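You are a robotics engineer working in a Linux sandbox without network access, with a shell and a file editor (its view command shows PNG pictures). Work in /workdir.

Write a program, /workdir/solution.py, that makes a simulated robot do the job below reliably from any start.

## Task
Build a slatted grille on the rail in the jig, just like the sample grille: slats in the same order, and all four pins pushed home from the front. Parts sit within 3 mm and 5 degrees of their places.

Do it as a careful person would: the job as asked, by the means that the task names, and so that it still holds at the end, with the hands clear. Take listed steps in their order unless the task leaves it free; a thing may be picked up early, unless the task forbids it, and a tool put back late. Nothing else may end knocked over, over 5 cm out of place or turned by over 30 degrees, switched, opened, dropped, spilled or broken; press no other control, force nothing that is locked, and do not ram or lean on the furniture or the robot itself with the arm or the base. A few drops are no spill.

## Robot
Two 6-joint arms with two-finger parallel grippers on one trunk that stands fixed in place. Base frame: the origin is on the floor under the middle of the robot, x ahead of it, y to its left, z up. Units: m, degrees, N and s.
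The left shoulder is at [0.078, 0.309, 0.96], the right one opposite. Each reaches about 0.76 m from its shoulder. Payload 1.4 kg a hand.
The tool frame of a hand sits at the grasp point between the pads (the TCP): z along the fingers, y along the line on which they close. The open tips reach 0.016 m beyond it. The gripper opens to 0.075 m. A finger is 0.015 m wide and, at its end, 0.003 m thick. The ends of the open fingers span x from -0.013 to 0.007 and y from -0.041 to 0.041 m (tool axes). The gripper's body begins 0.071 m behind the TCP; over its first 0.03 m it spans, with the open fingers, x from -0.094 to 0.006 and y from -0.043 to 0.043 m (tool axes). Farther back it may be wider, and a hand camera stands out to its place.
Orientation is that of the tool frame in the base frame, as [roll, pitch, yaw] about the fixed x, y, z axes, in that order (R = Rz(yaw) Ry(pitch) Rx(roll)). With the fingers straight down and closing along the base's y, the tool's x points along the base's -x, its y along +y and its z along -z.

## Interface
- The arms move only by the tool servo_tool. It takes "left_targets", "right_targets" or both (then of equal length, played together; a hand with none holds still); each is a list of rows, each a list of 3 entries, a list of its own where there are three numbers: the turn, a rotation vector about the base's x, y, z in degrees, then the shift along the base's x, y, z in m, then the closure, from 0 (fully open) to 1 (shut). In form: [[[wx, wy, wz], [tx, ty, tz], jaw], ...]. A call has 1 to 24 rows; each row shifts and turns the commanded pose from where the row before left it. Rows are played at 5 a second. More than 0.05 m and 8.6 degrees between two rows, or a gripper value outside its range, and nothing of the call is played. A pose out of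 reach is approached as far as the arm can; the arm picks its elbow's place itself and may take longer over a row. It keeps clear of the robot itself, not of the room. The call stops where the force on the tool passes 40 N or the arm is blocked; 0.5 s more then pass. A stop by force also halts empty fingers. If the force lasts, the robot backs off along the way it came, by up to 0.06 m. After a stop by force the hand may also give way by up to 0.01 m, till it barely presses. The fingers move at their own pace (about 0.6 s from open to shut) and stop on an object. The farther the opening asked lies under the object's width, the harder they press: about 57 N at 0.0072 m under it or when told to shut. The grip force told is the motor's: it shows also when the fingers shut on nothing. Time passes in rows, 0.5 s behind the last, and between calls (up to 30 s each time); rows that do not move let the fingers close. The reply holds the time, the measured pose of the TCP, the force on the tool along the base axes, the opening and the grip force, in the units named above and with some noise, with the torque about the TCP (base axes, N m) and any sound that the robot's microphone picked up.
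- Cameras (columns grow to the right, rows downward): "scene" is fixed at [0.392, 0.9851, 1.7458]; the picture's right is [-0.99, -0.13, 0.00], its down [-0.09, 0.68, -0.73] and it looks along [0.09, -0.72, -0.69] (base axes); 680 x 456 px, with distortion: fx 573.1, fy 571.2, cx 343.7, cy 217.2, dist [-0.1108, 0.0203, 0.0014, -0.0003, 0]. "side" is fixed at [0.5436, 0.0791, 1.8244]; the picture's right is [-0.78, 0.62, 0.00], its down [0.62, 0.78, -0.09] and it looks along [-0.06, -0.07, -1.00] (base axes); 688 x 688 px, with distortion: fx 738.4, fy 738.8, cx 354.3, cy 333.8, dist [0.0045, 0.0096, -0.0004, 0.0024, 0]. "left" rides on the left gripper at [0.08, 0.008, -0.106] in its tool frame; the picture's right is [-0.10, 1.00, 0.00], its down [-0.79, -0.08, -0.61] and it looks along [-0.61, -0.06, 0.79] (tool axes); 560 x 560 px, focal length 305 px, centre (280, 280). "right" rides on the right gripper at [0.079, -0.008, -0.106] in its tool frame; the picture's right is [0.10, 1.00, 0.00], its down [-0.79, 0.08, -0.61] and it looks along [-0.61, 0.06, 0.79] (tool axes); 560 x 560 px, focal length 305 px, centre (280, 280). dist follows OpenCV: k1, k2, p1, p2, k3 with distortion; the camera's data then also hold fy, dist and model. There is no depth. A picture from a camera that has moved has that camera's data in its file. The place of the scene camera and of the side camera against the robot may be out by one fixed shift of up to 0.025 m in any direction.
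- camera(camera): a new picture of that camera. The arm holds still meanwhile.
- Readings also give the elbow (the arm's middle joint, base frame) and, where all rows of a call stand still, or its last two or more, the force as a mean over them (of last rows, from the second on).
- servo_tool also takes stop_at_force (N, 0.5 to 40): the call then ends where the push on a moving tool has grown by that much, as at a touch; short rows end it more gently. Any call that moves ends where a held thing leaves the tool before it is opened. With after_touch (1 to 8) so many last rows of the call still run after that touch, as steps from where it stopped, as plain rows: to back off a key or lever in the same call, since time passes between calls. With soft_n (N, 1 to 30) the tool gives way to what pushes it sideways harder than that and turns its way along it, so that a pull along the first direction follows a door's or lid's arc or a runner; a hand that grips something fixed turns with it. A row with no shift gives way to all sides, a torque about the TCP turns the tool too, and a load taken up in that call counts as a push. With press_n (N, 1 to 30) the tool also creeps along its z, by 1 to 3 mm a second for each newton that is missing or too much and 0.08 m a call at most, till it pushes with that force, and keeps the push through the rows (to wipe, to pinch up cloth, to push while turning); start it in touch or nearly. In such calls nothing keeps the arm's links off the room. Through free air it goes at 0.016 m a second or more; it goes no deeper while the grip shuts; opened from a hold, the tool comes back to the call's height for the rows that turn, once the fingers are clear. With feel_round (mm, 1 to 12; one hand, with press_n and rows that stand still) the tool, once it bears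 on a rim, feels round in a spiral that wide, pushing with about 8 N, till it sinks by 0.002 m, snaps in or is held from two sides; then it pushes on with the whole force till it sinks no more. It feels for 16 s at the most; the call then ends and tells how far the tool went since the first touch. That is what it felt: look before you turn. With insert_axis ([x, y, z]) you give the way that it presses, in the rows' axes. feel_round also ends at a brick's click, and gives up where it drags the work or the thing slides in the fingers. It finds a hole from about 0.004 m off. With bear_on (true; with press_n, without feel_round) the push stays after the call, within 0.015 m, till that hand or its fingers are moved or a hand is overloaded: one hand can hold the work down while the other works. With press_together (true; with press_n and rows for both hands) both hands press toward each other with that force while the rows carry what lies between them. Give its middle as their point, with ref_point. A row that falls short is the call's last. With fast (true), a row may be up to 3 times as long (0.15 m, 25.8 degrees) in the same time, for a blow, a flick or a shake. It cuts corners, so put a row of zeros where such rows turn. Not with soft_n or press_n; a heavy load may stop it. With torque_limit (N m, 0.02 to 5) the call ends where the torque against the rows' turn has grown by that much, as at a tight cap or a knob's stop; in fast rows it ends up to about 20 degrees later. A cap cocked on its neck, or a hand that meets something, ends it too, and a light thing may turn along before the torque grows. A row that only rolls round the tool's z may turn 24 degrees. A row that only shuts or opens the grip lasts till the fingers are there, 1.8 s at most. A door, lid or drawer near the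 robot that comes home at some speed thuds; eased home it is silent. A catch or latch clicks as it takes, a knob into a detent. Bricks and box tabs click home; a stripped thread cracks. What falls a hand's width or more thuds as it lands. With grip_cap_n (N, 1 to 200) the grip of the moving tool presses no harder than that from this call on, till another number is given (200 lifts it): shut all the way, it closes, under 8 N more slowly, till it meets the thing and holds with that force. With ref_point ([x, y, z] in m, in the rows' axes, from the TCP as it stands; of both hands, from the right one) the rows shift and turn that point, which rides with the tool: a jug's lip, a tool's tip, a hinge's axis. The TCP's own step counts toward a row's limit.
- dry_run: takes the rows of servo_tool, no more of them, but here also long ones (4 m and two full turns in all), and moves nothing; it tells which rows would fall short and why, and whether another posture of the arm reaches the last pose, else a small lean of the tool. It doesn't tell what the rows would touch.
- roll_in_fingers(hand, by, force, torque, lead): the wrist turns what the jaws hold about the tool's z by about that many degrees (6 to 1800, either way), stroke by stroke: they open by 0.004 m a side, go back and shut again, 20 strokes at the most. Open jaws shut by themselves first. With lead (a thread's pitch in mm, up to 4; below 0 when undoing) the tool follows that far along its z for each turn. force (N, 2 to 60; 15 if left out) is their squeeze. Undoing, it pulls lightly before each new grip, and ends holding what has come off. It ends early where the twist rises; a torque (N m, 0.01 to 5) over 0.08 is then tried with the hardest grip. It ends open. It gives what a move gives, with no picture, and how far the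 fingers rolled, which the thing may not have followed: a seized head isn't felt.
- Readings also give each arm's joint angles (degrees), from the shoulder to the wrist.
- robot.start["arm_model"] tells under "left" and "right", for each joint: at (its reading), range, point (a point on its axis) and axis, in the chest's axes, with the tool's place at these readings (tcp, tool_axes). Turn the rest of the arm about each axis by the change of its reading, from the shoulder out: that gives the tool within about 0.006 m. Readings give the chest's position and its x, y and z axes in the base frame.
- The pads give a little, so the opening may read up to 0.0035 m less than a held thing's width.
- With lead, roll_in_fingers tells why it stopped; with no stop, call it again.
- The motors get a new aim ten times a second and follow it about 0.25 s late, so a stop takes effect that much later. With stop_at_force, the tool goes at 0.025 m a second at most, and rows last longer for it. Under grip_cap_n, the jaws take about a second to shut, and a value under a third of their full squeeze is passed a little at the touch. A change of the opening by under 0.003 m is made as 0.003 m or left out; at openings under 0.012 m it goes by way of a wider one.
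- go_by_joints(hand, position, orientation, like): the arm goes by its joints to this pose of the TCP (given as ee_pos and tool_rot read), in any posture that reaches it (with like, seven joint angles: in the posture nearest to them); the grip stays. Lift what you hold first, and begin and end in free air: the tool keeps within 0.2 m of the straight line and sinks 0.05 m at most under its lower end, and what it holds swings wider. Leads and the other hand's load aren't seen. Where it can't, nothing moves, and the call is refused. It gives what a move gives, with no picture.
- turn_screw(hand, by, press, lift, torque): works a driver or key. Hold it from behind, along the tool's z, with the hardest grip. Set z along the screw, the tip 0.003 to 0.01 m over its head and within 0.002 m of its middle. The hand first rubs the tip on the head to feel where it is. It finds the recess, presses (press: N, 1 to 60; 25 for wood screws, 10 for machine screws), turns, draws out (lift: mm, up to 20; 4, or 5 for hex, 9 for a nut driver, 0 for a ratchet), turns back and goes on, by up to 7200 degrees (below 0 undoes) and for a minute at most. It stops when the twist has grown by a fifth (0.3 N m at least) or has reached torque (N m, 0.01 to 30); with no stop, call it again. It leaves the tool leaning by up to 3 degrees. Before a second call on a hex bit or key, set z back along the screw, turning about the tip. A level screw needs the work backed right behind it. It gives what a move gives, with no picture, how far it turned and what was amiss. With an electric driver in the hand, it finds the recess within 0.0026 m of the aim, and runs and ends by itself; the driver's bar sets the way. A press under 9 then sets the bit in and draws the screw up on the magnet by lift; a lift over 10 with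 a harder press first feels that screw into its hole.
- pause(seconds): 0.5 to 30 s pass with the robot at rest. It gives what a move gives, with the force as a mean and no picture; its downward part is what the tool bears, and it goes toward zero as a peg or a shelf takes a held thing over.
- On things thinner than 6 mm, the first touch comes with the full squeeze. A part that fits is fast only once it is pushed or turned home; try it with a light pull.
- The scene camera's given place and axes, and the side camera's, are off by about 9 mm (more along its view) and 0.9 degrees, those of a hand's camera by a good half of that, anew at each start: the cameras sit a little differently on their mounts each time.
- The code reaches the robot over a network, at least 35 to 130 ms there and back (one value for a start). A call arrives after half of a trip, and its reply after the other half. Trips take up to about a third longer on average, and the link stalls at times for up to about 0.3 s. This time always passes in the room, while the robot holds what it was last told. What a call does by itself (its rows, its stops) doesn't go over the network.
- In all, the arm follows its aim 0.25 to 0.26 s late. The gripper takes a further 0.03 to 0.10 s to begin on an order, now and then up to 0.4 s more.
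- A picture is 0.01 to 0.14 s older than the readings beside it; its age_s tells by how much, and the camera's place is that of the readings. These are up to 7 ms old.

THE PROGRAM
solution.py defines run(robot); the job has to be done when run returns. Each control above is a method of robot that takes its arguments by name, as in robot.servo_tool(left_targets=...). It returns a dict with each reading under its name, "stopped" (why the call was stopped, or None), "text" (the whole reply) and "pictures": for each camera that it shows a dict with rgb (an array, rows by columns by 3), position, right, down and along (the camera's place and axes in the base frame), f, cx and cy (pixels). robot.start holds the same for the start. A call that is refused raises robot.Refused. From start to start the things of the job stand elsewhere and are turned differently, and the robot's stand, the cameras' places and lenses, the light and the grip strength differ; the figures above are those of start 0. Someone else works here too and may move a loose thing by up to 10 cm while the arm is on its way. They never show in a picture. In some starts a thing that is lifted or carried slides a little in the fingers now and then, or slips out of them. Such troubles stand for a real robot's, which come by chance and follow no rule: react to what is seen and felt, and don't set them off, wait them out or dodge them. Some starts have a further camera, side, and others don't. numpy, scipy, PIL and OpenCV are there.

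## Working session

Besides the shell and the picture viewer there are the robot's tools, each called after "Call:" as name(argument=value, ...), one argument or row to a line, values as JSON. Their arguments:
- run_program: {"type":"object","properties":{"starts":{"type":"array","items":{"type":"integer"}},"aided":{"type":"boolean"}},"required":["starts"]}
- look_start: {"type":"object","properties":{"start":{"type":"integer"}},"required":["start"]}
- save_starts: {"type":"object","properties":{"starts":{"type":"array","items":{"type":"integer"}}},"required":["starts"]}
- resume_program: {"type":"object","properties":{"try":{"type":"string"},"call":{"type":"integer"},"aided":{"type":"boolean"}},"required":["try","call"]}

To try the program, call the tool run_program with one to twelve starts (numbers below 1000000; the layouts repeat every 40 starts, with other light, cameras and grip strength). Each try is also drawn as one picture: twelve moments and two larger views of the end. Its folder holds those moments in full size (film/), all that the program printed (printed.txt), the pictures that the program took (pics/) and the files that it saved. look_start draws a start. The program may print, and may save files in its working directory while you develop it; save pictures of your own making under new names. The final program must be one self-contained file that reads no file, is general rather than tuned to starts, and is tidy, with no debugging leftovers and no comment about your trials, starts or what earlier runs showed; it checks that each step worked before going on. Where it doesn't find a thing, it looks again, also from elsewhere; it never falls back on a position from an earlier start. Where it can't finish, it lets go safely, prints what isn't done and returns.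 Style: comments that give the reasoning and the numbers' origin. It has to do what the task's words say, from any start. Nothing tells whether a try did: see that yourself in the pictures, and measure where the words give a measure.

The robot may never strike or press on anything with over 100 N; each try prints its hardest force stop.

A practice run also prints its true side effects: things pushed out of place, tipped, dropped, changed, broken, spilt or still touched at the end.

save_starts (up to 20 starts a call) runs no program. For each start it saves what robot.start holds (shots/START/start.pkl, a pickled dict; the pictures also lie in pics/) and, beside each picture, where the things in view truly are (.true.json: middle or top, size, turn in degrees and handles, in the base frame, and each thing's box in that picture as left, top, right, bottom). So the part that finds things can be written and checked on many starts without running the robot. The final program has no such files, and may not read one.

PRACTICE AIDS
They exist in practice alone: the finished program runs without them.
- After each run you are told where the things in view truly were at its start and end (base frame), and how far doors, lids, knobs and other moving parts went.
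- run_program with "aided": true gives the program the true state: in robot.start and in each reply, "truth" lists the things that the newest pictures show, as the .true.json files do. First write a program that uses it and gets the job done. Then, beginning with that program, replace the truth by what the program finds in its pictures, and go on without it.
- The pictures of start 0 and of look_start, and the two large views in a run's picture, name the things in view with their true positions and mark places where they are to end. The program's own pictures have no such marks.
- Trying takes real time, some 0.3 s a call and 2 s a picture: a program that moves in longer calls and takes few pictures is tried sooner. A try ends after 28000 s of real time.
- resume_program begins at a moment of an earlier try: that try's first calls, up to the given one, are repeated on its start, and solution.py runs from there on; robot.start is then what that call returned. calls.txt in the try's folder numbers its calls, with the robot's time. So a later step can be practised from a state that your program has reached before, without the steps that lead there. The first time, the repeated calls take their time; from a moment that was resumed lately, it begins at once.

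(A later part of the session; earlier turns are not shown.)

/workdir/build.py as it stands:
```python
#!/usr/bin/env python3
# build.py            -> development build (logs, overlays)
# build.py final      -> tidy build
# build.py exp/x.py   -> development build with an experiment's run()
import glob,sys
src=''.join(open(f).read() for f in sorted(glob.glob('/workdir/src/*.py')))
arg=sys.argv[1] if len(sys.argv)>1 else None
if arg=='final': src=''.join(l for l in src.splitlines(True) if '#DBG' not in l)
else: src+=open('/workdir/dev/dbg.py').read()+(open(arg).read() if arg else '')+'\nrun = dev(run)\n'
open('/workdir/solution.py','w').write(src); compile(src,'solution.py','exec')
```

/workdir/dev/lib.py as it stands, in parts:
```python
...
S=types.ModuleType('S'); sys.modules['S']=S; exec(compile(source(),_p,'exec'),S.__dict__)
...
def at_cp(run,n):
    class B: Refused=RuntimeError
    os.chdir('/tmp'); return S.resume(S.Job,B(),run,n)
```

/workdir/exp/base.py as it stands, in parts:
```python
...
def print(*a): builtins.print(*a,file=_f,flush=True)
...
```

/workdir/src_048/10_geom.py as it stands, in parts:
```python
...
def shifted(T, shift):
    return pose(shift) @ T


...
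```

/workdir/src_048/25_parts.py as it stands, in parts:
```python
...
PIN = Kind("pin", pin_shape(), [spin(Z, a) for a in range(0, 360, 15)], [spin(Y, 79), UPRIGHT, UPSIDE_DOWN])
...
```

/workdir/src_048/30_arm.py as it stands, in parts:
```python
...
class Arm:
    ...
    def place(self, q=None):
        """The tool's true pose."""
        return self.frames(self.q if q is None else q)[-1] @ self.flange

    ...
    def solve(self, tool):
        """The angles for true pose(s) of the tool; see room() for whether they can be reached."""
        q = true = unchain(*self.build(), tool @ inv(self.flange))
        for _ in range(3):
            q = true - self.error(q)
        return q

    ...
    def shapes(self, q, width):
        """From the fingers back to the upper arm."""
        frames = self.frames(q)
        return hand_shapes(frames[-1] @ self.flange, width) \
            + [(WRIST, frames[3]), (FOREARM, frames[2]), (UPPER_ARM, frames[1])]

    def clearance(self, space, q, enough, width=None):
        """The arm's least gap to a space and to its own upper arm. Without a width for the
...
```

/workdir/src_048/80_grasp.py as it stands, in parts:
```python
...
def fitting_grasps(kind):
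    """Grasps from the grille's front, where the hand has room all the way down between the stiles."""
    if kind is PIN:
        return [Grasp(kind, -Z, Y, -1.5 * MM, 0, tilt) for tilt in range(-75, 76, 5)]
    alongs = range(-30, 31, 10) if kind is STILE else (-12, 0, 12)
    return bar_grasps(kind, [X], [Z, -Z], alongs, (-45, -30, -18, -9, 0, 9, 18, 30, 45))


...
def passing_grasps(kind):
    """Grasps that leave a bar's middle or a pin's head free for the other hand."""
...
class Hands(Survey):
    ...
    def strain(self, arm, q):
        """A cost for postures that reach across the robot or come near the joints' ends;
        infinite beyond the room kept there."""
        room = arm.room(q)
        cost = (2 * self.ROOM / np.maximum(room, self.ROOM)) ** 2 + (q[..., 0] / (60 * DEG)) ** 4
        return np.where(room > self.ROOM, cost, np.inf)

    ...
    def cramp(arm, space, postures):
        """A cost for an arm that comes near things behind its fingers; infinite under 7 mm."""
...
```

View /workdir/dev/a.png

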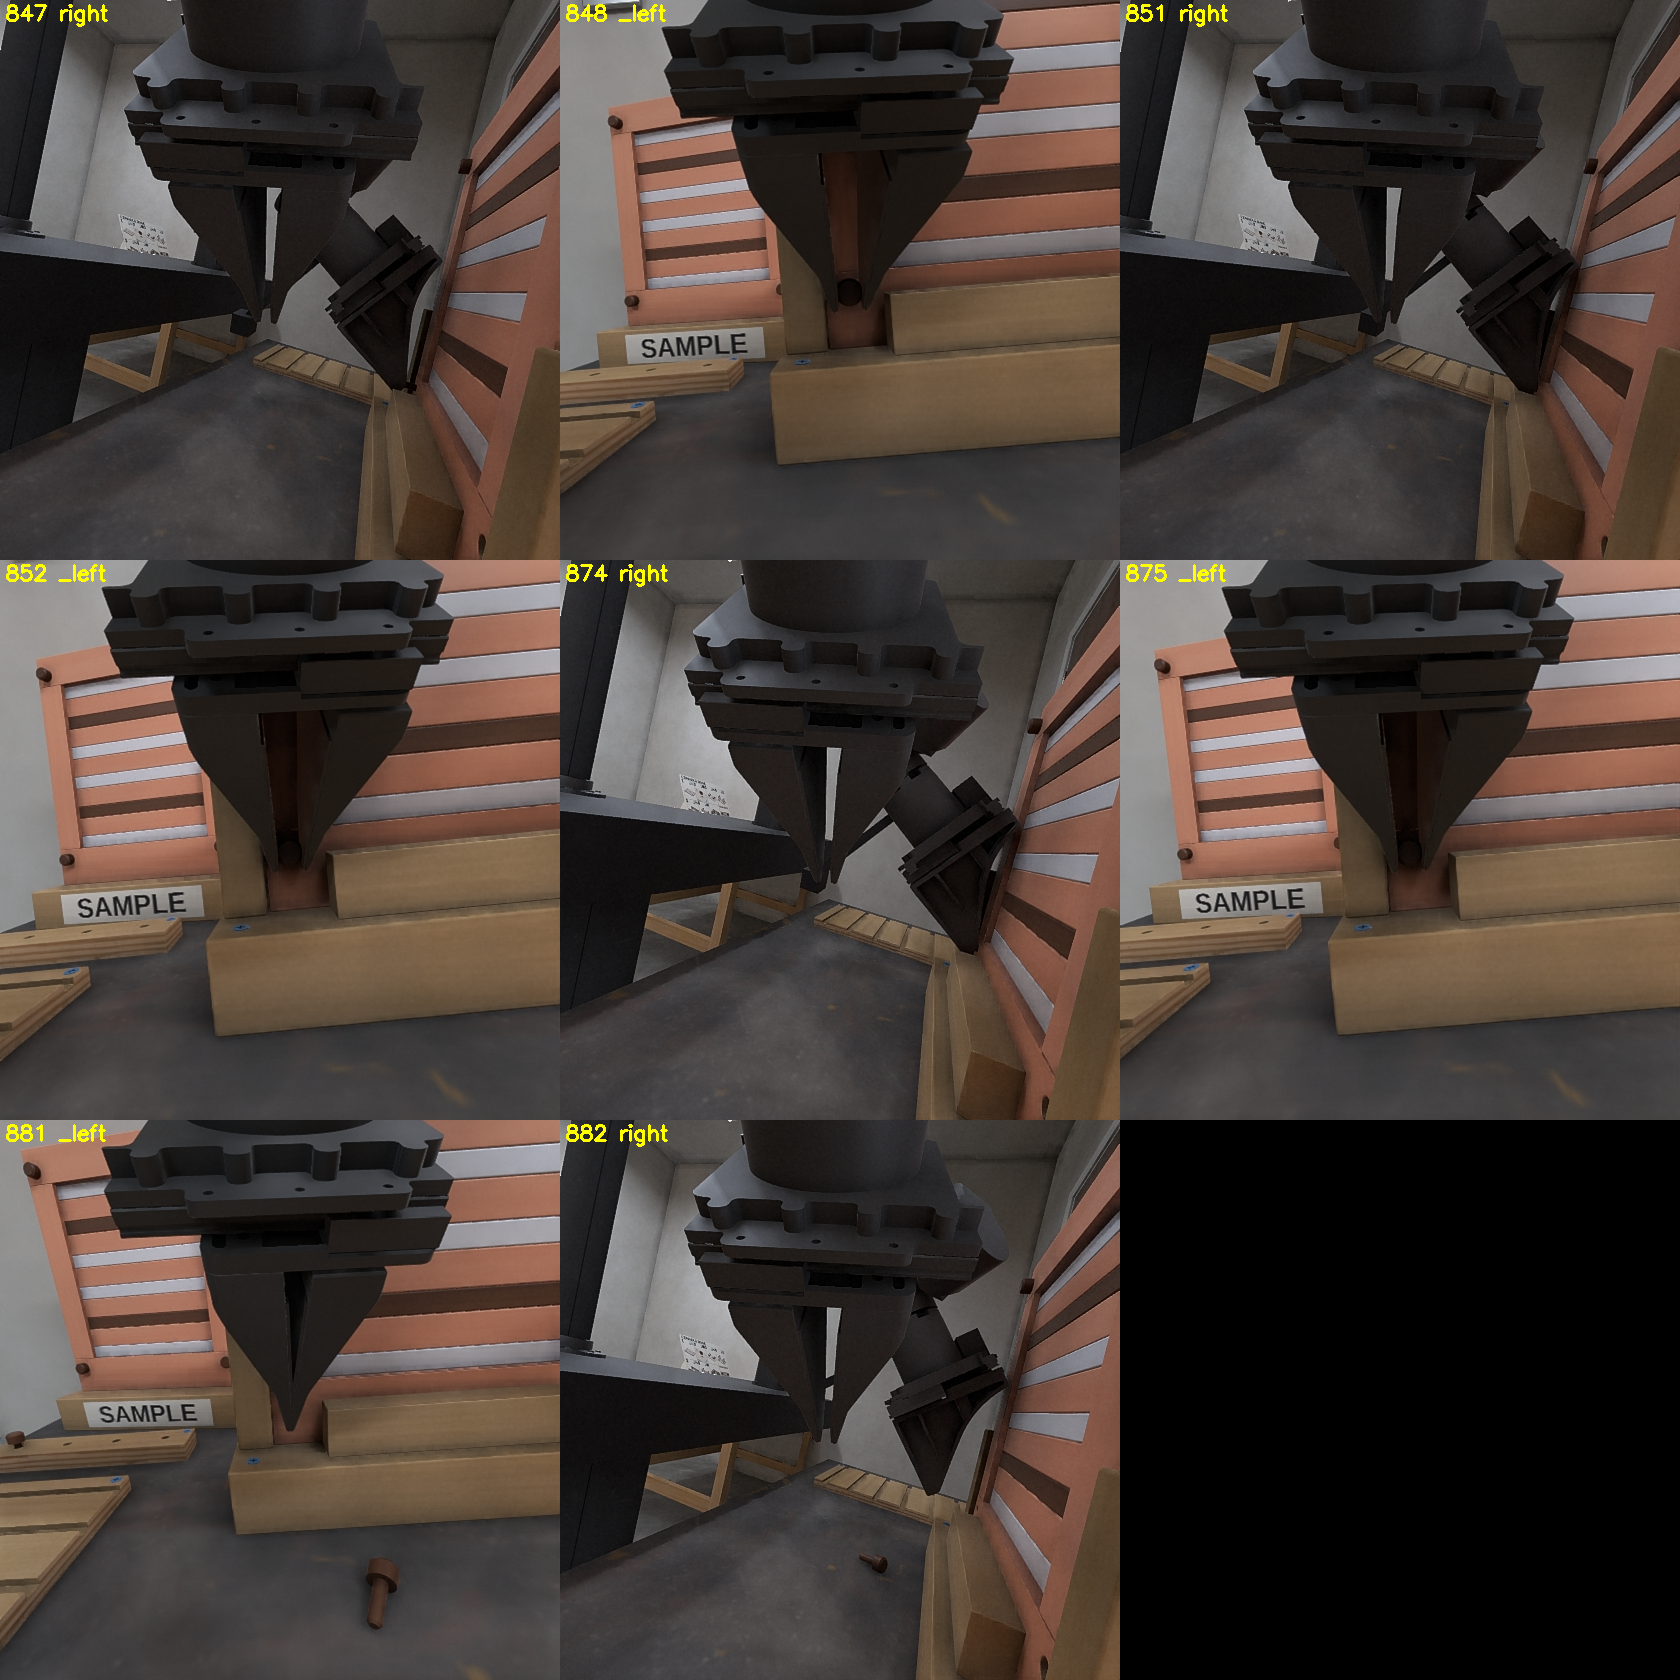

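```bash
cd /workdir; cat src/80_grasp.py; ls runs/048_start381/*.pkl
```

```text
# ----------------------------------------------------------------------------
# Grasps
# ----------------------------------------------------------------------------

class Grasp:
    """A hold on a part, in the part's frame. The hand comes along the way, tilted about the line
    on which it closes, until its leading corner is at the depth past the part's origin."""

    def __init__(self, kind, way, closing, depth, along, tilt):
        turn = np.transpose([np.cross(closing, way), closing, way]) @ rot(Y * tilt * DEG)
        pad = turn @ PAD
        sideways = Y * along * MM - pad + way * (pad @ way)
        self.tool = pose(sideways + way * (depth - (TIP @ turn.T @ way).max()), turn)
        self.way, self.span = way, norm(girth(kind, self.tool))
        self.cost = (tilt / 40) ** 2 + abs(along) / 80


def girth(kind, tool):
    """The way from one pad to the other through a part, for a pose of the tool on it."""
    if kind is PIN:
        return unit(tool[:3, 1] * (1, 1, 0)) * (12.4 if tool[2, 3] > 0 else 5.6) * MM
    return 2 * kind.half * max((X, -X, Z, -Z), key=lambda face: tool[:3, 1] @ face)


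def bar_grasps(kind, ways, closings, alongs, tilts):
    """The tips go 4 mm past a slat's far face, and 18 mm onto anything deeper."""
    return [Grasp(kind, way, closing, min(abs(kind.half @ way) + 4 * MM, 18 * MM - abs(kind.half @ way)), *rest)
            for way, closing, *rest in itertools.product(ways, closings, alongs, tilts)]


@functools.cache
def fitting_grasps(kind):
    """Grasps from the grille's front, where the hand has room all the way down between the stiles."""
    if kind is PIN:
        return [Grasp(kind, -Z, Y, -1.5 * MM, 0, tilt) for tilt in range(-75, 76, 5)]
    alongs = range(-30, 31, 10) if kind is STILE else (-12, 0, 12)
    return bar_grasps(kind, [X], [Z, -Z], alongs, (-45, -30, -18, -9, 0, 9, 18, 30, 45))


@functools.cache
def passing_grasps(kind):
    """Grasps that leave a bar's middle or a pin's head free for the other hand."""
    if kind is PIN:
        return [Grasp(kind, Z, Y, -6 * MM, 0, tilt) for tilt in (0, 20, -20, 40, -40)]
    alongs, tilts = (-80, -62, -45, 45, 62, 80), range(-50, 51, 10)
    alongs = [along for along in alongs if abs(along) * MM < kind.half[1] - 0.015]
    return bar_grasps(kind, [X], [Z, -Z], alongs, tilts) + bar_grasps(kind, [Z, -Z], [X], alongs, tilts)


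@functools.cache
def meeting_places():
    """Poses of a part before the jig; about one in a hundred suits a given pair of grasps."""
    random, count = np.random.default_rng(0), 80000
    return poses(random.uniform((-0.26, -0.16, 0.05), (-0.06, 0.16, 0.3), (count, 3)),
                 Rotation.random(count, random).as_rotvec())


class Hands(Survey):
    """Picks parts up and passes them from hand to hand."""

    HOVER = 30 * MM   # from where a hand goes straight in, and to where it comes straight out
    SPARE = 16 * MM   # how much wider than a part the fingers open
    PASSING = 2.5     # what a hand-over costs, against grasps and postures

    def strain(self, arm, q):
        """A cost for postures that reach across the robot or come near the joints' ends;
        infinite beyond the room kept there."""
        room = arm.room(q)
        cost = (2 * self.ROOM / np.maximum(room, self.ROOM)) ** 2 + (q[..., 0] / (60 * DEG)) ** 4
        return np.where(room > self.ROOM, cost, np.inf)

    @staticmethod
    def cramp(arm, space, postures):
        """A cost for an arm that comes near things behind its fingers; infinite under 7 mm."""
        gap = 30 * MM
        for q in postures:
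            gap = space.clearance(arm.shapes(q, 0)[2:-1], gap)
            if gap < 7 * MM:
                return np.inf
        return 30 * MM / gap - 1

    def fittings(self, part, courses, arms, grasps=None):
        """Ways to hold a part so that an arm can lead it through the stations of a course: (cost, arm,
        grasp, the stations turned to suit, the course's side). Courses go by the side of the end that
        goes in first, or 0; the other hand's camera sees that end best on its own side."""
        grasps = grasps or fitting_grasps(part.kind)
        found = []
        for arm, (side, stations) in itertools.product(arms, courses.items()):
            stations = np.array(stations)[None] @ part.kind.same[:, None]
            space = self.space(arm, alone=True, without=[part])
            for grasp in grasps:
                postures = arm.solve(self.jig.place() @ stations @ grasp.tool)
                costs = grasp.cost + self.strain(arm, postures).max(1) + 2 * (side == arm.side)
                if part.kind is PIN:  # to fix its tip, the two cameras must see it from different sides
                    lenses = stations[:, 0, :3, :3] @ unit((grasp.tool @ arm.mount)[:3, 3])
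                    costs += 3 * ramp(-arm.side * lenses[:, 1], 0, 1)
                for i in cheapest(costs):
                    cost = costs[i] + self.cramp(arm, space, postures[i])
                    if cost < np.inf and all(arm.clearance(space, q, 2 * MM, grasp.span + 4 * MM) > MM
                                             for q in postures[i]):
                        found.append((cost, arm, grasp, stations[i], side))
                        break
        return sorted(found, key=lambda entry: entry[0])

    def picks(self, part, arm, grasps, skews=((0, 0, 0),), most=1):
        """Ways to pick a part up: (cost, arm, grasp, the tool's poses on the part and before it, the
        opening). A skewed hand (degrees about the part's axes) turns the part to its pads as it shuts."""
        T, space = part.place(), self.space(arm, alone=True, without=[part])
        below = part.parent if part.parent in self.racks + [self.block] else None
        floor = at(below.place(), below.shape.corners)[:, 2].max() if below else at(T, part.shape.corners)[:, 2].min()
        # What lies is taken from above, and a bar that leans on something from any side.
        leans = part.kind is not PIN and abs(T[2, 1]) > 0.4
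        options = [(grasp, same, skew) for grasp in grasps for same in part.kind.same
                   if (T @ same)[2, :3] @ (grasp.tool[:3, 2] if part.kind is PIN else grasp.way) < leans - 0.6
                   for skew in skews]
        if not options:
            return []
        holds = np.array([same @ grasp.tool for grasp, same, _ in options])
        turns = np.array([skew for _, _, skew in options]) * DEG
        pivots = holds[:, :3, 3] * Y
        tools = T @ poses(pivots, turns) @ poses(-pivots, np.zeros(3)) @ holds
        spans = np.array([grasp.span for grasp, _, _ in options])
        openings = np.minimum(spans + self.SPARE + 0.04 * np.linalg.norm(turns, axis=1), FULL_OPENING)
        lowest = carried(tools, TIP)[..., 2].min(1) - np.abs(tools[:, 2, 1]) * (openings / 2 + 2 * MM)
        tools[:, 2, 3] += np.maximum(0, floor + (MM if below else 3 * MM if part.parent else 0) - lowest)
        ways = np.array([(T @ same)[:3, :3] @ grasp.way if leans else -Z for grasp, same, _ in options])
        tools = np.stack([tools, poses(-ways * self.HOVER, np.zeros(3)) @ tools], 1)
        postures = arm.solve(tools)
        costs = [grasp.cost for grasp, _, _ in options] + self.strain(arm, postures).max(1) \
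            + 14 * np.linalg.norm(turns, axis=1)
        found = []
        for i in cheapest(costs)[:600]:
            cost = costs[i] + self.cramp(arm, space, postures[i]) if len(found) < most else np.inf
            if cost < np.inf and arm.clearance(space, postures[i, 1], 0.008, openings[i]) >= 0.008 \
                    and space.clearance(arm.shapes(postures[i, 0], openings[i])[:2], MM, bench=0) > -0.5 * MM:
                found.append((cost, arm, options[i][0], inv(T) @ tools[i], openings[i]))
        return found

    def meeting(self, part, giver, held, grasp, then):
        """Where the giver, holding the part with its tool at held, can offer it to the other
        hand's grasp: low over the clear bench before the jig, and near the posture that the taker
        goes to then. Gives a cost and the part's pose, or None."""
        taker, opening = self.other(giver), grasp.span + self.SPARE
        hands = Space(hand_shapes(held, norm(girth(part.kind, held)) + self.SPARE))
        close = (5 if part.kind is PIN else 12) * MM
        if hands.clearance(hand_shapes(grasp.tool, opening), close, bench=-1) < close \
                or norm((held - grasp.tool)[:3, 3]) < 0.025:
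            return None
        x, y, z = meeting_places()[:, :3, 3].T
        costs = 50 * np.maximum(0, -0.14 - x) + 12 * np.abs(y) + 15 * z
        places, postures = self.jig.place() @ meeting_places(), []
        for arm, tool, away, near in ((giver, held, held[:3, 2], giver.q), (taker, grasp.tool, grasp.way, then)):
            likely = arm.room(arm.angles(places @ tool)) > self.ROOM
            places, costs, postures = places[likely], costs[likely], [q[likely] for q in postures]
            postures.append(arm.solve(places[:, None] @ np.array([tool, shifted(tool, -away * self.HOVER)])))
            costs += self.strain(arm, postures[-1]).max(1) + stride(postures[-1][:, 0], near)
        space = self.space(giver, alone=True, without=[part])
        for i in cheapest(costs)[:150]:
            if space.clearance([(part.shape, places[i])], 0.02) >= 0.02 and all(
                    arm.clearance(space, q, 0.02, opening) >= 0.02
                    for arm, own in zip((giver, taker), postures) for q in own[i]):
                mine, yours = ([arm.shapes(q, opening) for q in own[i]] for arm, own in zip((giver, taker), postures))
                if all(Space(a).clearance(b, gap) >= gap for a, b, gap in (
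                        (mine[0], yours[1], 0.012), (mine[1], yours[0], 0.012), (mine[0][2:], yours[0][2:], 0.012),
                        (mine[0], yours[0][4:], 0.03), (mine[0][4:], yours[0], 0.03))):
                    return costs[i], places[i]
        return None

    def handings(self, part, giver, held, takes):
        """Ways to pass a part on into one of the takes, each a (cost, grasp, posture to go on to)."""
        for (cost, grasp, then), same in itertools.product(takes, part.kind.same):
            found = self.meeting(part, giver, inv(same) @ held, grasp, then)
            if found:
                yield cost + found[0], same, grasp, found[1]

    # --- acting

    def clasp(self, arm, part):
        """Shuts the hand on a part, which turns flat to the pads. Tells whether it is there."""
        self.grip(arm, 0)
        T = inv(arm.place()) @ part.place()
        through = girth(part.kind, inv(T))
        if abs(arm.width + MM - norm(through)) > 3.2 * MM:
            return False
        nearest = at(T, at(inv(T), TIP.mean(0)) * (Z if part.kind is PIN else Y))
        turn = rotvec(Rotation.align_vectors([Y], [T[:3, :3] @ unit(through)])[0].as_matrix())
        T = shifted(turned(T, turn, nearest), -Y * nearest)
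        turns = (3, 8, 1) if part.kind is PIN else (1.5, 1.5, 1)  # a round head pivots easily
        arm.held = part.put(arm.place() @ T, doubt((1.5, 0.3, 1.5), turns, inv(T) @ pose(PAD)), arm)
        return True

    def confirm(self, shots, part, slack, gain=0.15):
        """How well the shots show the part: where it was believed to be, or else within the slack if
        it fits better there by the gain. A fit alone may stick with one edge on the part's next one."""
        def agreement(unseen):
            seen = np.array([shot.seen[part] for shot in shots])
            return seen @ [shot.agreement[part] for shot in shots] / (seen.sum() + unseen)

        if agreement(0.5) < 0.75 or any(shot.seen[part] > 3 and shot.agreement[part] < 0.92 - gain for shot in shots):
            was, scan = part.place(), Scan([self.freeze(shot, without=[part]) for shot in shots])
            twists = self.random.multivariate_normal(np.zeros(6), slack, 3000) * np.repeat([0.5, 1, 1], 1000)[:, None]
            tries = was @ poses(twists[:, :3], twists[:, 3:])
            starts = [was, *tries[np.argsort(-scan.outlined(part.shape, tries, 3 * MM))[:5]]]
            fits = [polish(shots, part.kind, T, slack / 4) for T in starts]
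            # Far off, a fit may do well only because much of the part would be hidden there.
            best, T = max(((score - 3 * norm((T - was)[:3, 3]), T) for T, score, _ in fits), key=lambda fit: fit[0])
            if best > max(0.55, agreement(1.5) + gain) or agreement(0.5) < 0.75: log("  confirm", part.kind.name, round(agreement(1.5), 2), round(best, 2), mmdeg(twist_between(was, T)))  #DBG
            if best > max(0.55, agreement(1.5) + gain):
                part.put(T, slack / 25, part.parent)
                for shot in shots:
                    self.learn(shot)
        return agreement(0.5)

    def check_hold(self, arm, *shots):
        """Measures afresh how the part sits in the fingers, where it may have slid or turned.
        The shots are the other hand's; the hand's own camera sees little of a turn between the pads."""
        part = arm.held
        pads = inv(part.state) @ pose(PAD)
        creep, turn = (0.4, 3) if part.kind is PIN else (1, 1)
        part.loosen(doubt((creep, 0.2, creep), (0.5, turn, 0.5), pads))
        slack, gain = doubt((6, 0.5, 6), (1, 8, 1), pads), 0.1 if part.kind is PIN or not shots else 0.035
        if self.confirm([self.look(arm), *map(self.learn, shots)], part, slack, gain) < 0.45:
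            eye = self.view(at(part.place(), part.kind.rough.corners), 0.2, (-0.3, -arm.side, 0.7), 50, of=[part])
            if self.confirm([self.look(eye), self.look(arm)], part, 6 * slack) < 0.35:
                raise Trouble(f"the {part.kind.name} can't be made out in the fingers")

    def hover_over(self, part, arm, tool, before, opening):
        """Brings the hand before its pose on the part, and looks whether that still lies there."""
        arm.opening = opening
        self.make_way(arm, [arm.solve(part.place() @ tool)])
        self.travel(arm, arm.solve(part.place() @ before))
        slack = doubt((2, 2, 0.2), (0.5, 0.5, 1), level(part.place()))
        part.loosen(slack)
        if self.confirm([self.look(arm)], part, 4 * slack) < 0.5:
            self.lose(part)

    def pick(self, part, arm, tools, opening):
        self.hover_over(part, arm, *tools, opening)
        tool, before = part.place() @ tools
        self.settle(arm, tool, 0.55)
        if not self.clasp(arm, part):
            self.grip(arm, opening)
            self.glide(arm, before, 5 * MM)
            self.lose(part)
        part.hemmed = 0
        self.glide(arm, shifted(arm.aim(), Z * self.HOVER), 5 * MM)
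        self.check_hold(arm)

    def hand_over(self, part, grasp, place):
        giver = part.parent
        taker, opening = self.other(giver), grasp.span + self.SPARE
        before = shifted(grasp.tool, -grasp.way * self.HOVER)
        self.park(taker)
        self.travel(giver, giver.solve(place @ inv(part.state)))
        taker.opening = opening
        self.travel(taker, taker.solve(part.place() @ before))
        self.settle(taker, part.place() @ before)
        self.check_hold(giver, self.shoot(taker))
        self.settle(taker, part.place() @ grasp.tool, 0.55)
        if not self.clasp(taker, part):
            self.grip(taker, opening)
            self.glide(taker, part.place() @ before)
            raise Trouble(f"the {taker.name} hand missed the {part.kind.name}")
        self.let_go(giver, self.SPARE)
        self.check_hold(taker, self.shoot(giver))

    def let_go(self, arm, spare, way=None):
        """Opens the fingers by the spare width and draws the hand back."""
        arm.held = None
        self.grip(arm, arm.width + spare)
        self.glide(arm, shifted(arm.aim(), -(arm.aim()[:3, 2] if way is None else way) * self.HOVER), 6 * MM)

    def fingertips(self, spot, way, count):
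        """Many poses of a shut hand that points roughly along the way, with the leading corner of
        its tip at the spot. Gives them and their slants from the way."""
        tools = poses(spot, Rotation.random(count, self.random).as_rotvec())
        tools = tools[tools[:, :3, 2] @ way > 0.35]
        corner = np.clip(4 * tools[:, :3, 0] @ way, -1, 1)
        tools = tools @ poses(np.outer(corner, TIP[1] - TIP[0]) / 2 - TIP.mean(0), np.zeros(3))
        return tools, np.arccos(tools[:, :3, 2] @ way)

    @staticmethod
    def remoteness(arm, part, places):
        """How far off a bar's better end is for a grasp. Across the arm's way it needs a hand that
        points straight down, which reaches 0.11 m less far than one at 45 degrees. 0.4 m is near enough."""
        ends = (carried(places, np.outer((1, -1), Y) * (part.kind.half[1] - 0.02)) - arm.root[:3, 3]) * (1, 1, 0)
        across = np.abs(np.cross(unit(ends), places[:, None, :3, 1])[..., 2])
        return np.maximum((np.linalg.norm(ends, axis=2) + 0.11 * across).min(1), 0.4)

    def drags(self, part, arm):
        """Some ways, drawn at random, to drag a bar over the bench with shut fingers that reach over its far
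        edge. The best come first: (cost, arm, the tool's first and last pose, the bar's last pose)."""
        T, corners, half = part.place(), at(part.place(), part.shape.corners), part.kind.half
        tools, slant = self.fingertips(np.zeros(3), -Z, 50000)
        # Far out, few of the hand's turns are within reach, so each of those is tried in many ways.
        nearest = min(corners, key=lambda corner: norm(corner - arm.root[:3, 3]))
        chosen = np.resize(np.flatnonzero(arm.room(arm.angles(shifted(tools, nearest))) > self.ROOM), 30000)
        tools, slant, across = tools[chosen], slant[chosen], unit(np.cross(T[:3, 1], Z))
        along, face, veer, length, raised, behind = self.random.uniform(
            (-1, -1, -0.9, 0.04, 0, 0.008), (1, 1, 0.9, 0.12, 1, 0.03), (len(tools), 6)).T
        ahead, edge = np.outer(np.sign(face), across), np.ptp(corners @ across) / 2
        along = np.sign(along) * np.sqrt(np.abs(along)) * (half[1] - 0.02)
        way, grab = unit(ahead + np.outer(veer, np.cross(across, Z))), at(T, np.outer(along, Y))
        tools[:, :3, 3] += (grab - ahead * (edge + behind)[:, None]) * (1, 1, 0) + Z * (corners[:, 2].min() + 5 * MM)
        likely = np.flatnonzero(arm.room(arm.angles(tools)) > 0)[:4000]
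        tools, slant, along, length, raised, way, ahead, grab = (
            a[likely] for a in (tools, slant, along, length, raised, way, ahead, grab))
        fingers = carried(tools, np.vstack([shape.solids[0].probes for shape in FINGERS.values()])) - grab[:, None]
        over = np.einsum("hnj,hj->hn", fingers, ahead) > -edge
        lift = np.max(over * (np.abs(T[2, :3:2]) @ half[::2] - fingers[..., 2]), 1)
        tools[:, 2, 3] += lift
        # The hand gets steeper as it goes, and the bar turns about its centre of percussion.
        tips, pull = carried(tools, TIP).mean(1), way * length[:, None]
        lasts = poses(tips + pull, 0.5 * raised[:, None] * np.cross(tools[:, :3, 2], -Z)) \
            @ poses(-tips, np.zeros(3)) @ tools
        lever = np.outer(along + half[1] ** 2 / 3 / along, T[:3, 1])
        places = poses(grab + pull, np.cross(unit(lever), unit(lever + pull)) * Z) @ poses(-grab, np.zeros(3)) @ T
        path = np.stack([tools, lasts, shifted(tools, Z * self.HOVER), shifted(lasts, Z * self.HOVER)], 1)
        postures = arm.solve(path)
        bite = np.maximum(np.ptp(corners[:, 2]) - 5 * MM - lift, 0.1 * MM)
        costs = self.remoteness(arm, part, places) / 0.015 + 0.03 / bite + 2 * ramp(np.abs(along), 0.055, 0) \
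            + slant + self.strain(arm, postures).max(1) / 2
        space = self.space(arm, alone=True, without=[part])
        for i in cheapest(costs):
            if space.clearance([(part.shape, place) for place in between(T, places[i], (1, 0.6))], 0.015, 0) >= 0.015 \
                    and all(space.clearance(arm.shapes(q, 0)[:2], 0.006, 0) >= 0.006
                            and space.clearance(arm.shapes(q, 0)[2:-1], 0.01) >= 0.01
                            for q in (*postures[i], postures[i, :2].mean(0))):
                yield costs[i], arm, tools[i], lasts[i], places[i]

    def draw_near(self, part):
        """Drags and swings a bar that can't be grasped as it lies, and looks where it has gone."""
        options = [] if part.parent or part.kind is PIN else [
            drag for arm in self.arms * 15 for drag in itertools.islice(self.drags(part, arm), 1)]
        if not options:
            part.hemmed += 1
            raise Trouble(f"no way to pick up the {part.kind.name}")
        _, arm, first, last, place = min(options, key=lambda option: option[0])
        log("DRAG", arm.name, first[:3, 2].round(2), first[:3, 3].round(3), last[:3, 3].round(3), place[:3, 3].round(3), place[:2, 1].round(2))  #DBG
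        before, first, last, place = inv(part.place()) @ np.array([shifted(first, Z * self.HOVER), first, last, place])
        self.hover_over(part, arm, first, before, 0)
        first, last, place = part.place() @ np.array([first, last, place])
        self.settle(arm, shifted(first, 3 * MM * Z))
        # A slanting finger is a wedge on the bar's edge, and has to bear down so as not to ride up.
        rows = np.arange(-6, apart(first, last) / (4 * MM))
        self.slide(arm, between(first, last, ramp(rows, 0, rows[-1])), 0,
                   np.outer(ramp(rows, -7, -1), arm.leaning(first[:3, 3], -1.5 * Z)))
        self.glide(arm, shifted(between(last, first, [0.06])[0], Z * self.HOVER))
        part.put(place, doubt(0, 0)).known = False
        self.find_again(part)
        if not part.known:
            self.lose(part)

    def put_down(self, part):
        """Lays a held part on the clear bench before the jig."""
        arm, count = part.parent, 400
        spots = poses(self.random.uniform((-0.19, -0.1, 3 * MM), (-0.07, 0.1, 3 * MM), (count, 3)),
                      np.outer(self.random.uniform(-np.pi, np.pi, count), Z))
        rests = [pose(17 * MM * Z)] if part.kind is PIN else [
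            rest @ side for rest in part.kind.rests for side in (UPRIGHT, UPSIDE_DOWN)]
        places = np.vstack([self.jig.place() @ spots @ rest for rest in rests])
        tools = places @ inv(part.state)
        postures = arm.solve(np.stack([tools, shifted(tools, Z * self.HOVER)], 1))
        space = self.space(arm, alone=True)
        for i in cheapest(self.strain(arm, postures).max(1) + 3 * tools[:, 2, 2]):
            *shapes, _ = arm.shapes(postures[i, 0], arm.width + self.SPARE)
            if space.clearance(shapes[:2] + [(part.shape, places[i])], 0.02, bench=0) >= 0.02 \
                    and space.clearance(shapes[2:], 0.01) >= 0.01:
                self.travel(arm, postures[i, 1])
                self.glide(arm, tools[i], 4 * MM)
                part.put(places[i], doubt(0, 0)).known = False  # it may topple as the fingers open
                return self.let_go(arm, self.SPARE, -Z)
        raise Trouble(f"no room to put down the {part.kind.name}")

    def best_pick(self, part, fittings):
        """A pick in a fitting grasp, or else in one from which the part can be passed on, or None."""
        limit = fittings[0][0] + self.PASSING
        options = [(cost + pick[0], *pick[1:]) for cost, arm, grasp, *_ in fittings if cost < limit
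                   for pick in self.picks(part, arm, [grasp])]
        for grasps in (fitting_grasps(PIN), passing_grasps(PIN)) if part.kind is PIN else ():
            options = options or [pick for arm in self.arms for pick in self.picks(part, arm, grasps)]
        if options or part.kind is PIN:
            return min(options, key=lambda pick: pick[0], default=None)
        picks = self.passing_picks(part)
        return next((pick for choice in (0, 1) for pick in picks if any(
            self.handings(part, pick[1], pick[2].tool, self.takes(part, fittings, pick[1])[choice][:12]))), None)

    def passing_picks(self, part):
        """A bar's picks by an end, the best first. A slot or a groove lets it rock, but not turn."""
        skews = [(0, y, z) for y in range(-20, 21, 10) for z in range(-30, 31, 15)] if part.parent is None \
            else [(0, y, 0) for y in range(-14, 15, 7)]
        picks = [pick for arm in self.arms if not arm.held
                 for pick in self.picks(part, arm, passing_grasps(part.kind), skews, 12)]
        return sorted(picks, key=lambda pick: pick[0])

    def take_up(self, part, fittings):
        for _ in range(4):
            best = self.best_pick(part, fittings)
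            if best:
                _, arm, _, tools, opening = best
                log("PICK", part.kind.name, arm.name, round(best[0], 1), mmdeg(twist_between(np.eye(4), tools[0])), (arm.solve(part.place() @ tools[0]) / DEG).round())  #DBG
                return self.pick(part, arm, tools, opening)
            self.draw_near(part)
        raise Trouble(f"the {part.kind.name} stays out of reach")

    def fetch(self, part, courses):
        """Gets the part into a hand that can lead it along one of the courses. Gives that one's side."""
        fittings = self.fittings(part, courses, self.arms)
        if not fittings:
            raise Stuck(f"neither hand can reach the {part.kind.name}'s place")
        if part.parent not in self.arms:
            self.take_up(part, fittings)
        for _ in range(5):
            usual, same = min(itertools.product(fitting_grasps(part.kind), part.kind.same),
                              key=lambda pair: apart(inv(part.state @ pair[1]), pair[0].tool))
            actual = copy.copy(usual)
            actual.tool = inv(part.state @ same)
            if actual.tool[:3, 1] @ usual.tool[:3, 1] > 0.9 and norm((actual.tool - usual.tool)[:3, 3]) < 0.015:
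                best = min((cost for cost, arm, *_ in fittings if arm is part.parent), default=0)
                for cost, _, _, stations, side in self.fittings(part, courses, [part.parent], [actual]):
                    if cost < best + self.PASSING + 1:
                        part.rename(same @ inv(stations[0]) @ courses[side][0])
                        log("HELD", part.parent.name, side, round(cost, 1))  #DBG
                        return side
            self.pass_on(part, self.takes(part, fittings, part.parent))
        raise Trouble(f"no good hold on the {part.kind.name}")

    def takes(self, part, fittings, giver):
        """The other hand's two choices: fitting grasps, and grasps to hand the part back from."""
        return ([(cost, grasp, arm.solve(self.jig.place() @ stations[0] @ grasp.tool))
                 for cost, arm, grasp, stations, _ in fittings if arm is not giver],
                sorted(((grasp.cost, grasp, Arm.EASY) for grasp in passing_grasps(part.kind) if grasp.cost < 1.2),
                       key=lambda take: take[0]))

    def pass_on(self, part, choices):
        giver = part.parent
        for choice in choices:
            options = list(itertools.islice(self.handings(part, giver, inv(part.state), choice), 8))
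            if options:
                _, same, grasp, place = min(options, key=lambda option: option[0])
                part.rename(same)
                log("PASS", round(_, 1), place[:3, 3].round(2), place[:3, 1].round(1), grasp.tool[:3, 2].round(1), round(grasp.tool[1, 3] / MM), (giver.solve(place @ inv(part.state)) / DEG).round(), (self.other(giver).solve(place @ grasp.tool) / DEG).round())  #DBG
                return self.hand_over(part, grasp, place)
        raise Trouble(f"no way to pass the {part.kind.name} to the other hand")


def cheapest(costs):
    """The numbers of the finite costs, from the least up."""
    return np.argsort(costs)[:np.isfinite(costs).sum()]
runs/048_start381/cp125.pkl
runs/048_start381/cp179.pkl
runs/048_start381/cp228.pkl
runs/048_start381/cp296.pkl
runs/048_start381/cp34.pkl
runs/048_start381/cp344.pkl
runs/048_start381/cp394.pkl
runs/048_start381/cp445.pkl
runs/048_start381/cp495.pkl
runs/048_start381/cp546.pkl
runs/048_start381/cp597.pkl
runs/048_start381/cp64.pkl
runs/048_start381/cp647.pkl
runs/048_start381/cp696.pkl
runs/048_start381/cp746.pkl
runs/048_start381/cp786.pkl
runs/048_start381/cp828.pkl
runs/048_start381/cp894.pkl
runs/048_start381/cp93.pkl
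runs/048_start381/cp944.pkl
runs/048_start381/cp947.pkl
runs/048_start381/cp950.pkl
runs/048_start381/cp957.pkl
runs/048_start381/cp966.pkl
runs/048_start381/cp967.pkl
runs/048_start381/cp968.pkl
runs/048_start381/cp969.pkl
runs/048_start381/cp970.pkl
runs/048_start381/cp971.pkl
runs/048_start381/cp972.pkl
runs/048_start381/rec.pkl
```

```bash
cd /workdir; ./build.py >/dev/null; cat > dev/p381.py <<'E'
from lib import *
job=at_cp('048_start381',966)
np.set_printoptions(precision=3,suppress=True)
pin=[p for p in job.parts if p.kind is S.PIN and not p.built][0]
T=pin.place(); print(T, pin.parent, job.jig.place()[:3,3])
for arm in job.arms:
    space=job.space(arm,alone=True,without=[pin])
    for name,grasps in (('fit',S.fitting_grasps(S.PIN)),('pass',S.passing_grasps(S.PIN))):
        opts=[(g,s) for g in grasps for s in S.PIN.same if (T@s)[2,:3]@g.tool[:3,2]<-0.6]
        tools=np.array([T@s@g.tool for g,s in opts])
        q=arm.solve(np.stack([tools,S.shifted(tools,S.Z*0.03)],1))
        st=job.strain(arm,q).max(1)
        ok=np.isfinite(st)
        print(arm.name,name,len(opts),ok.sum())
        for i in np.flatnonzero(ok)[:40]:
            print('   ',tools[i,:3,2],tools[i,:3,0],round(st[i],1),round(job.cramp(arm,space,q[i]),2),round(arm.clearance(space,q[i,1],0.008,0.028),4),round(space.clearance(arm.shapes(q[i,0],0.028)[:2],0.001,bench=0),4))
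E
./py dev/p381.py
```

```text
[[ 0.171  0.43   0.886  0.358]
 [-0.081  0.903 -0.423  0.027]
 [-0.982  0.     0.189  0.746]
 [ 0.     0.     0.     1.   ]] None [ 0.44  -0.029  0.74 ]
left fit 124 13
    [-0.064  0.031 -0.997] [-0.9    0.429  0.071] 0.5 inf -0.0053 -0.0089
    [ 0.038  0.259 -0.965] [-0.928  0.368  0.062] 0.9 inf -0.007 -0.009
    [-0.407 -0.563 -0.72 ] [-0.809  0.588 -0.003] 0.3 inf -0.0095 -0.0199
    [-0.294 -0.395 -0.871] [-0.839  0.543  0.037] 0.2 inf -0.0093 -0.019
    [-0.177 -0.192 -0.965] [-0.87   0.489  0.063] 0.3 inf -0.0082 -0.0134
    [-0.142  0.068 -0.987] [-0.891  0.425  0.158] 0.7 inf -0.0076 -0.0108
    [-0.043  0.29  -0.956] [-0.927  0.344  0.146] 2.4 inf -0.0055 -0.0086
    [-0.475 -0.509 -0.717] [-0.77   0.635  0.06 ] 0.6 inf -0.0087 -0.0198
    [-0.366 -0.346 -0.864] [-0.81   0.576  0.113] 0.4 inf -0.01 -0.02
    [-0.253 -0.149 -0.956] [-0.851  0.504  0.146] 0.5 inf -0.0089 -0.0154
    [-0.219  0.105 -0.97 ] [-0.876  0.417  0.243] 2.9 inf -0.0087 -0.0144
    [-0.435 -0.294 -0.851] [-0.775  0.604  0.188] 1.2 inf -0.0091 -0.0198
    [-0.326 -0.104 -0.94 ] [-0.826  0.515  0.229] 1.2 inf -0.0102 -0.0192Traceback (most recent call last):
  File "/workdir/dev/p381.py", line 11, in <module>
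    q=arm.solve(np.stack([tools,S.shifted(tools,S.Z*0.03)],1))
                                ~~~~~~~~~^^^^^^^^^^^^^^^^
  File "/tmp/sol_dev.py", line 120, in shifted
    return pose(shift) @ T
           ~~~~~~~~~~~~^~~
ValueError: matmul: Input operand 1 has a mismatch in its core dimension 0, with gufunc signature (n?,k),(k,m?)->(n?,m?) (size 0 is different from 4)
```

```bash
cd /workdir; ls exp; cat dev/dbg.py | sed -n 1,200p | grep -n "def resume" -A28; grep -l resume exp/*.py | tail -3
```

```text
base.py
drag.py
e2.py
e3.py
far.py
pop.py
pop2.py
pop3.py
push.py
s1.py
sab.py
stiles.py
t2.py
t3.py
t4.py
t5.py
t6.py
41:def resume(cls, robot, run, n):
42-    robot.start = pickle.load(open(f'/workdir/runs/{run}/rec.pkl', 'rb'))[0]; c = cls(robot)
43-    st, c.belief.cov, extra = pickle.load(open(f'/workdir/runs/{run}/cp{n}.pkl', 'rb')); M = c.belief.members
44-    for m, d in zip(M, st): vars(m).update({k: (None if v is None else M[v]) if k in ('parent', 'held') else v for k, v in d.items()})
45-    for a in c.arms: a.opening = float(a.opening)
46-    vars(c).update(extra); CALLS[0] = n
47-    for r in c.racks: r.shape = BARE_RACK
48-    c.fence_in(); return c
49-def dev(main):
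50-    def run(robot):
51-        robot = Counted(robot)
52-        try: main(robot)
53-        except Exception: log(traceback.format_exc()); print(traceback.format_exc()[-120:])
54-        log('real', round(time.time() - _T0), 'cpu', round(time.process_time()), 'MB', __import__('resource').getrusage(0).ru_maxrss // 1000, 'began', time.strftime('%H:%M', time.gmtime(_T0)))
55-        pickle.dump((robot.start, robot.rec), open('rec.pkl', 'wb'))
56-    return run
57-def check(c, truth):
58-    "compare with the true places (after removing the common shift)"
59-    D = []
60-    for t in truth:
61-        k = [b for b in c.bodies() if b.kind.name.split()[-1] == t['name'].split()[-1] and ('slat' not in t['name'] or b.kind.name == t['name'])]
62-        D.append(min([b.place()[:3, 3] - t['centre'] for b in k] or [np.ones(3)], key=norm))
63-    D = np.array(D)[:, :2]; m = np.median(D, 0)
64-    return (m / MM).round(1), [(t['name'], (d / MM).round()) for t, d in zip(truth, D - m) if norm(d) > 6 * MM]
65-def pins(c): return [(t['centre'], t.get('tilt')) for t in getattr(c.robot, '__dict__', {}).get('truth', []) if 'pin' in t['name'] or 'top' in t['name']]
exp/t4.py
exp/t5.py
exp/t6.py
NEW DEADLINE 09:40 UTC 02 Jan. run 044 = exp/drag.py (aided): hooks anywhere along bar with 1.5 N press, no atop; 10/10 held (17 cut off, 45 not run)
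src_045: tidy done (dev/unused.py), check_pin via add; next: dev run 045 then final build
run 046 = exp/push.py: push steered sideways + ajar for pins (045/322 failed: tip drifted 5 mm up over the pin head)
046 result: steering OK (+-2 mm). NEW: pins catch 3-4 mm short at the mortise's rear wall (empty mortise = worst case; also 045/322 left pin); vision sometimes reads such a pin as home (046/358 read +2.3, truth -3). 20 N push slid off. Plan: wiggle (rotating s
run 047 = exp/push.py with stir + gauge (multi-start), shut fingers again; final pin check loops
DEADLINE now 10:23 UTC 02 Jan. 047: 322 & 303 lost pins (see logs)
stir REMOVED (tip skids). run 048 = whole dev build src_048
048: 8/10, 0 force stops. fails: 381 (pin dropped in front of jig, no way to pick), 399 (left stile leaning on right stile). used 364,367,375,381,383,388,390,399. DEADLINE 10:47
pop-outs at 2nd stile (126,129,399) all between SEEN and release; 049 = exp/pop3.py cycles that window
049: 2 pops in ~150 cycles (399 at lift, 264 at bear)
```

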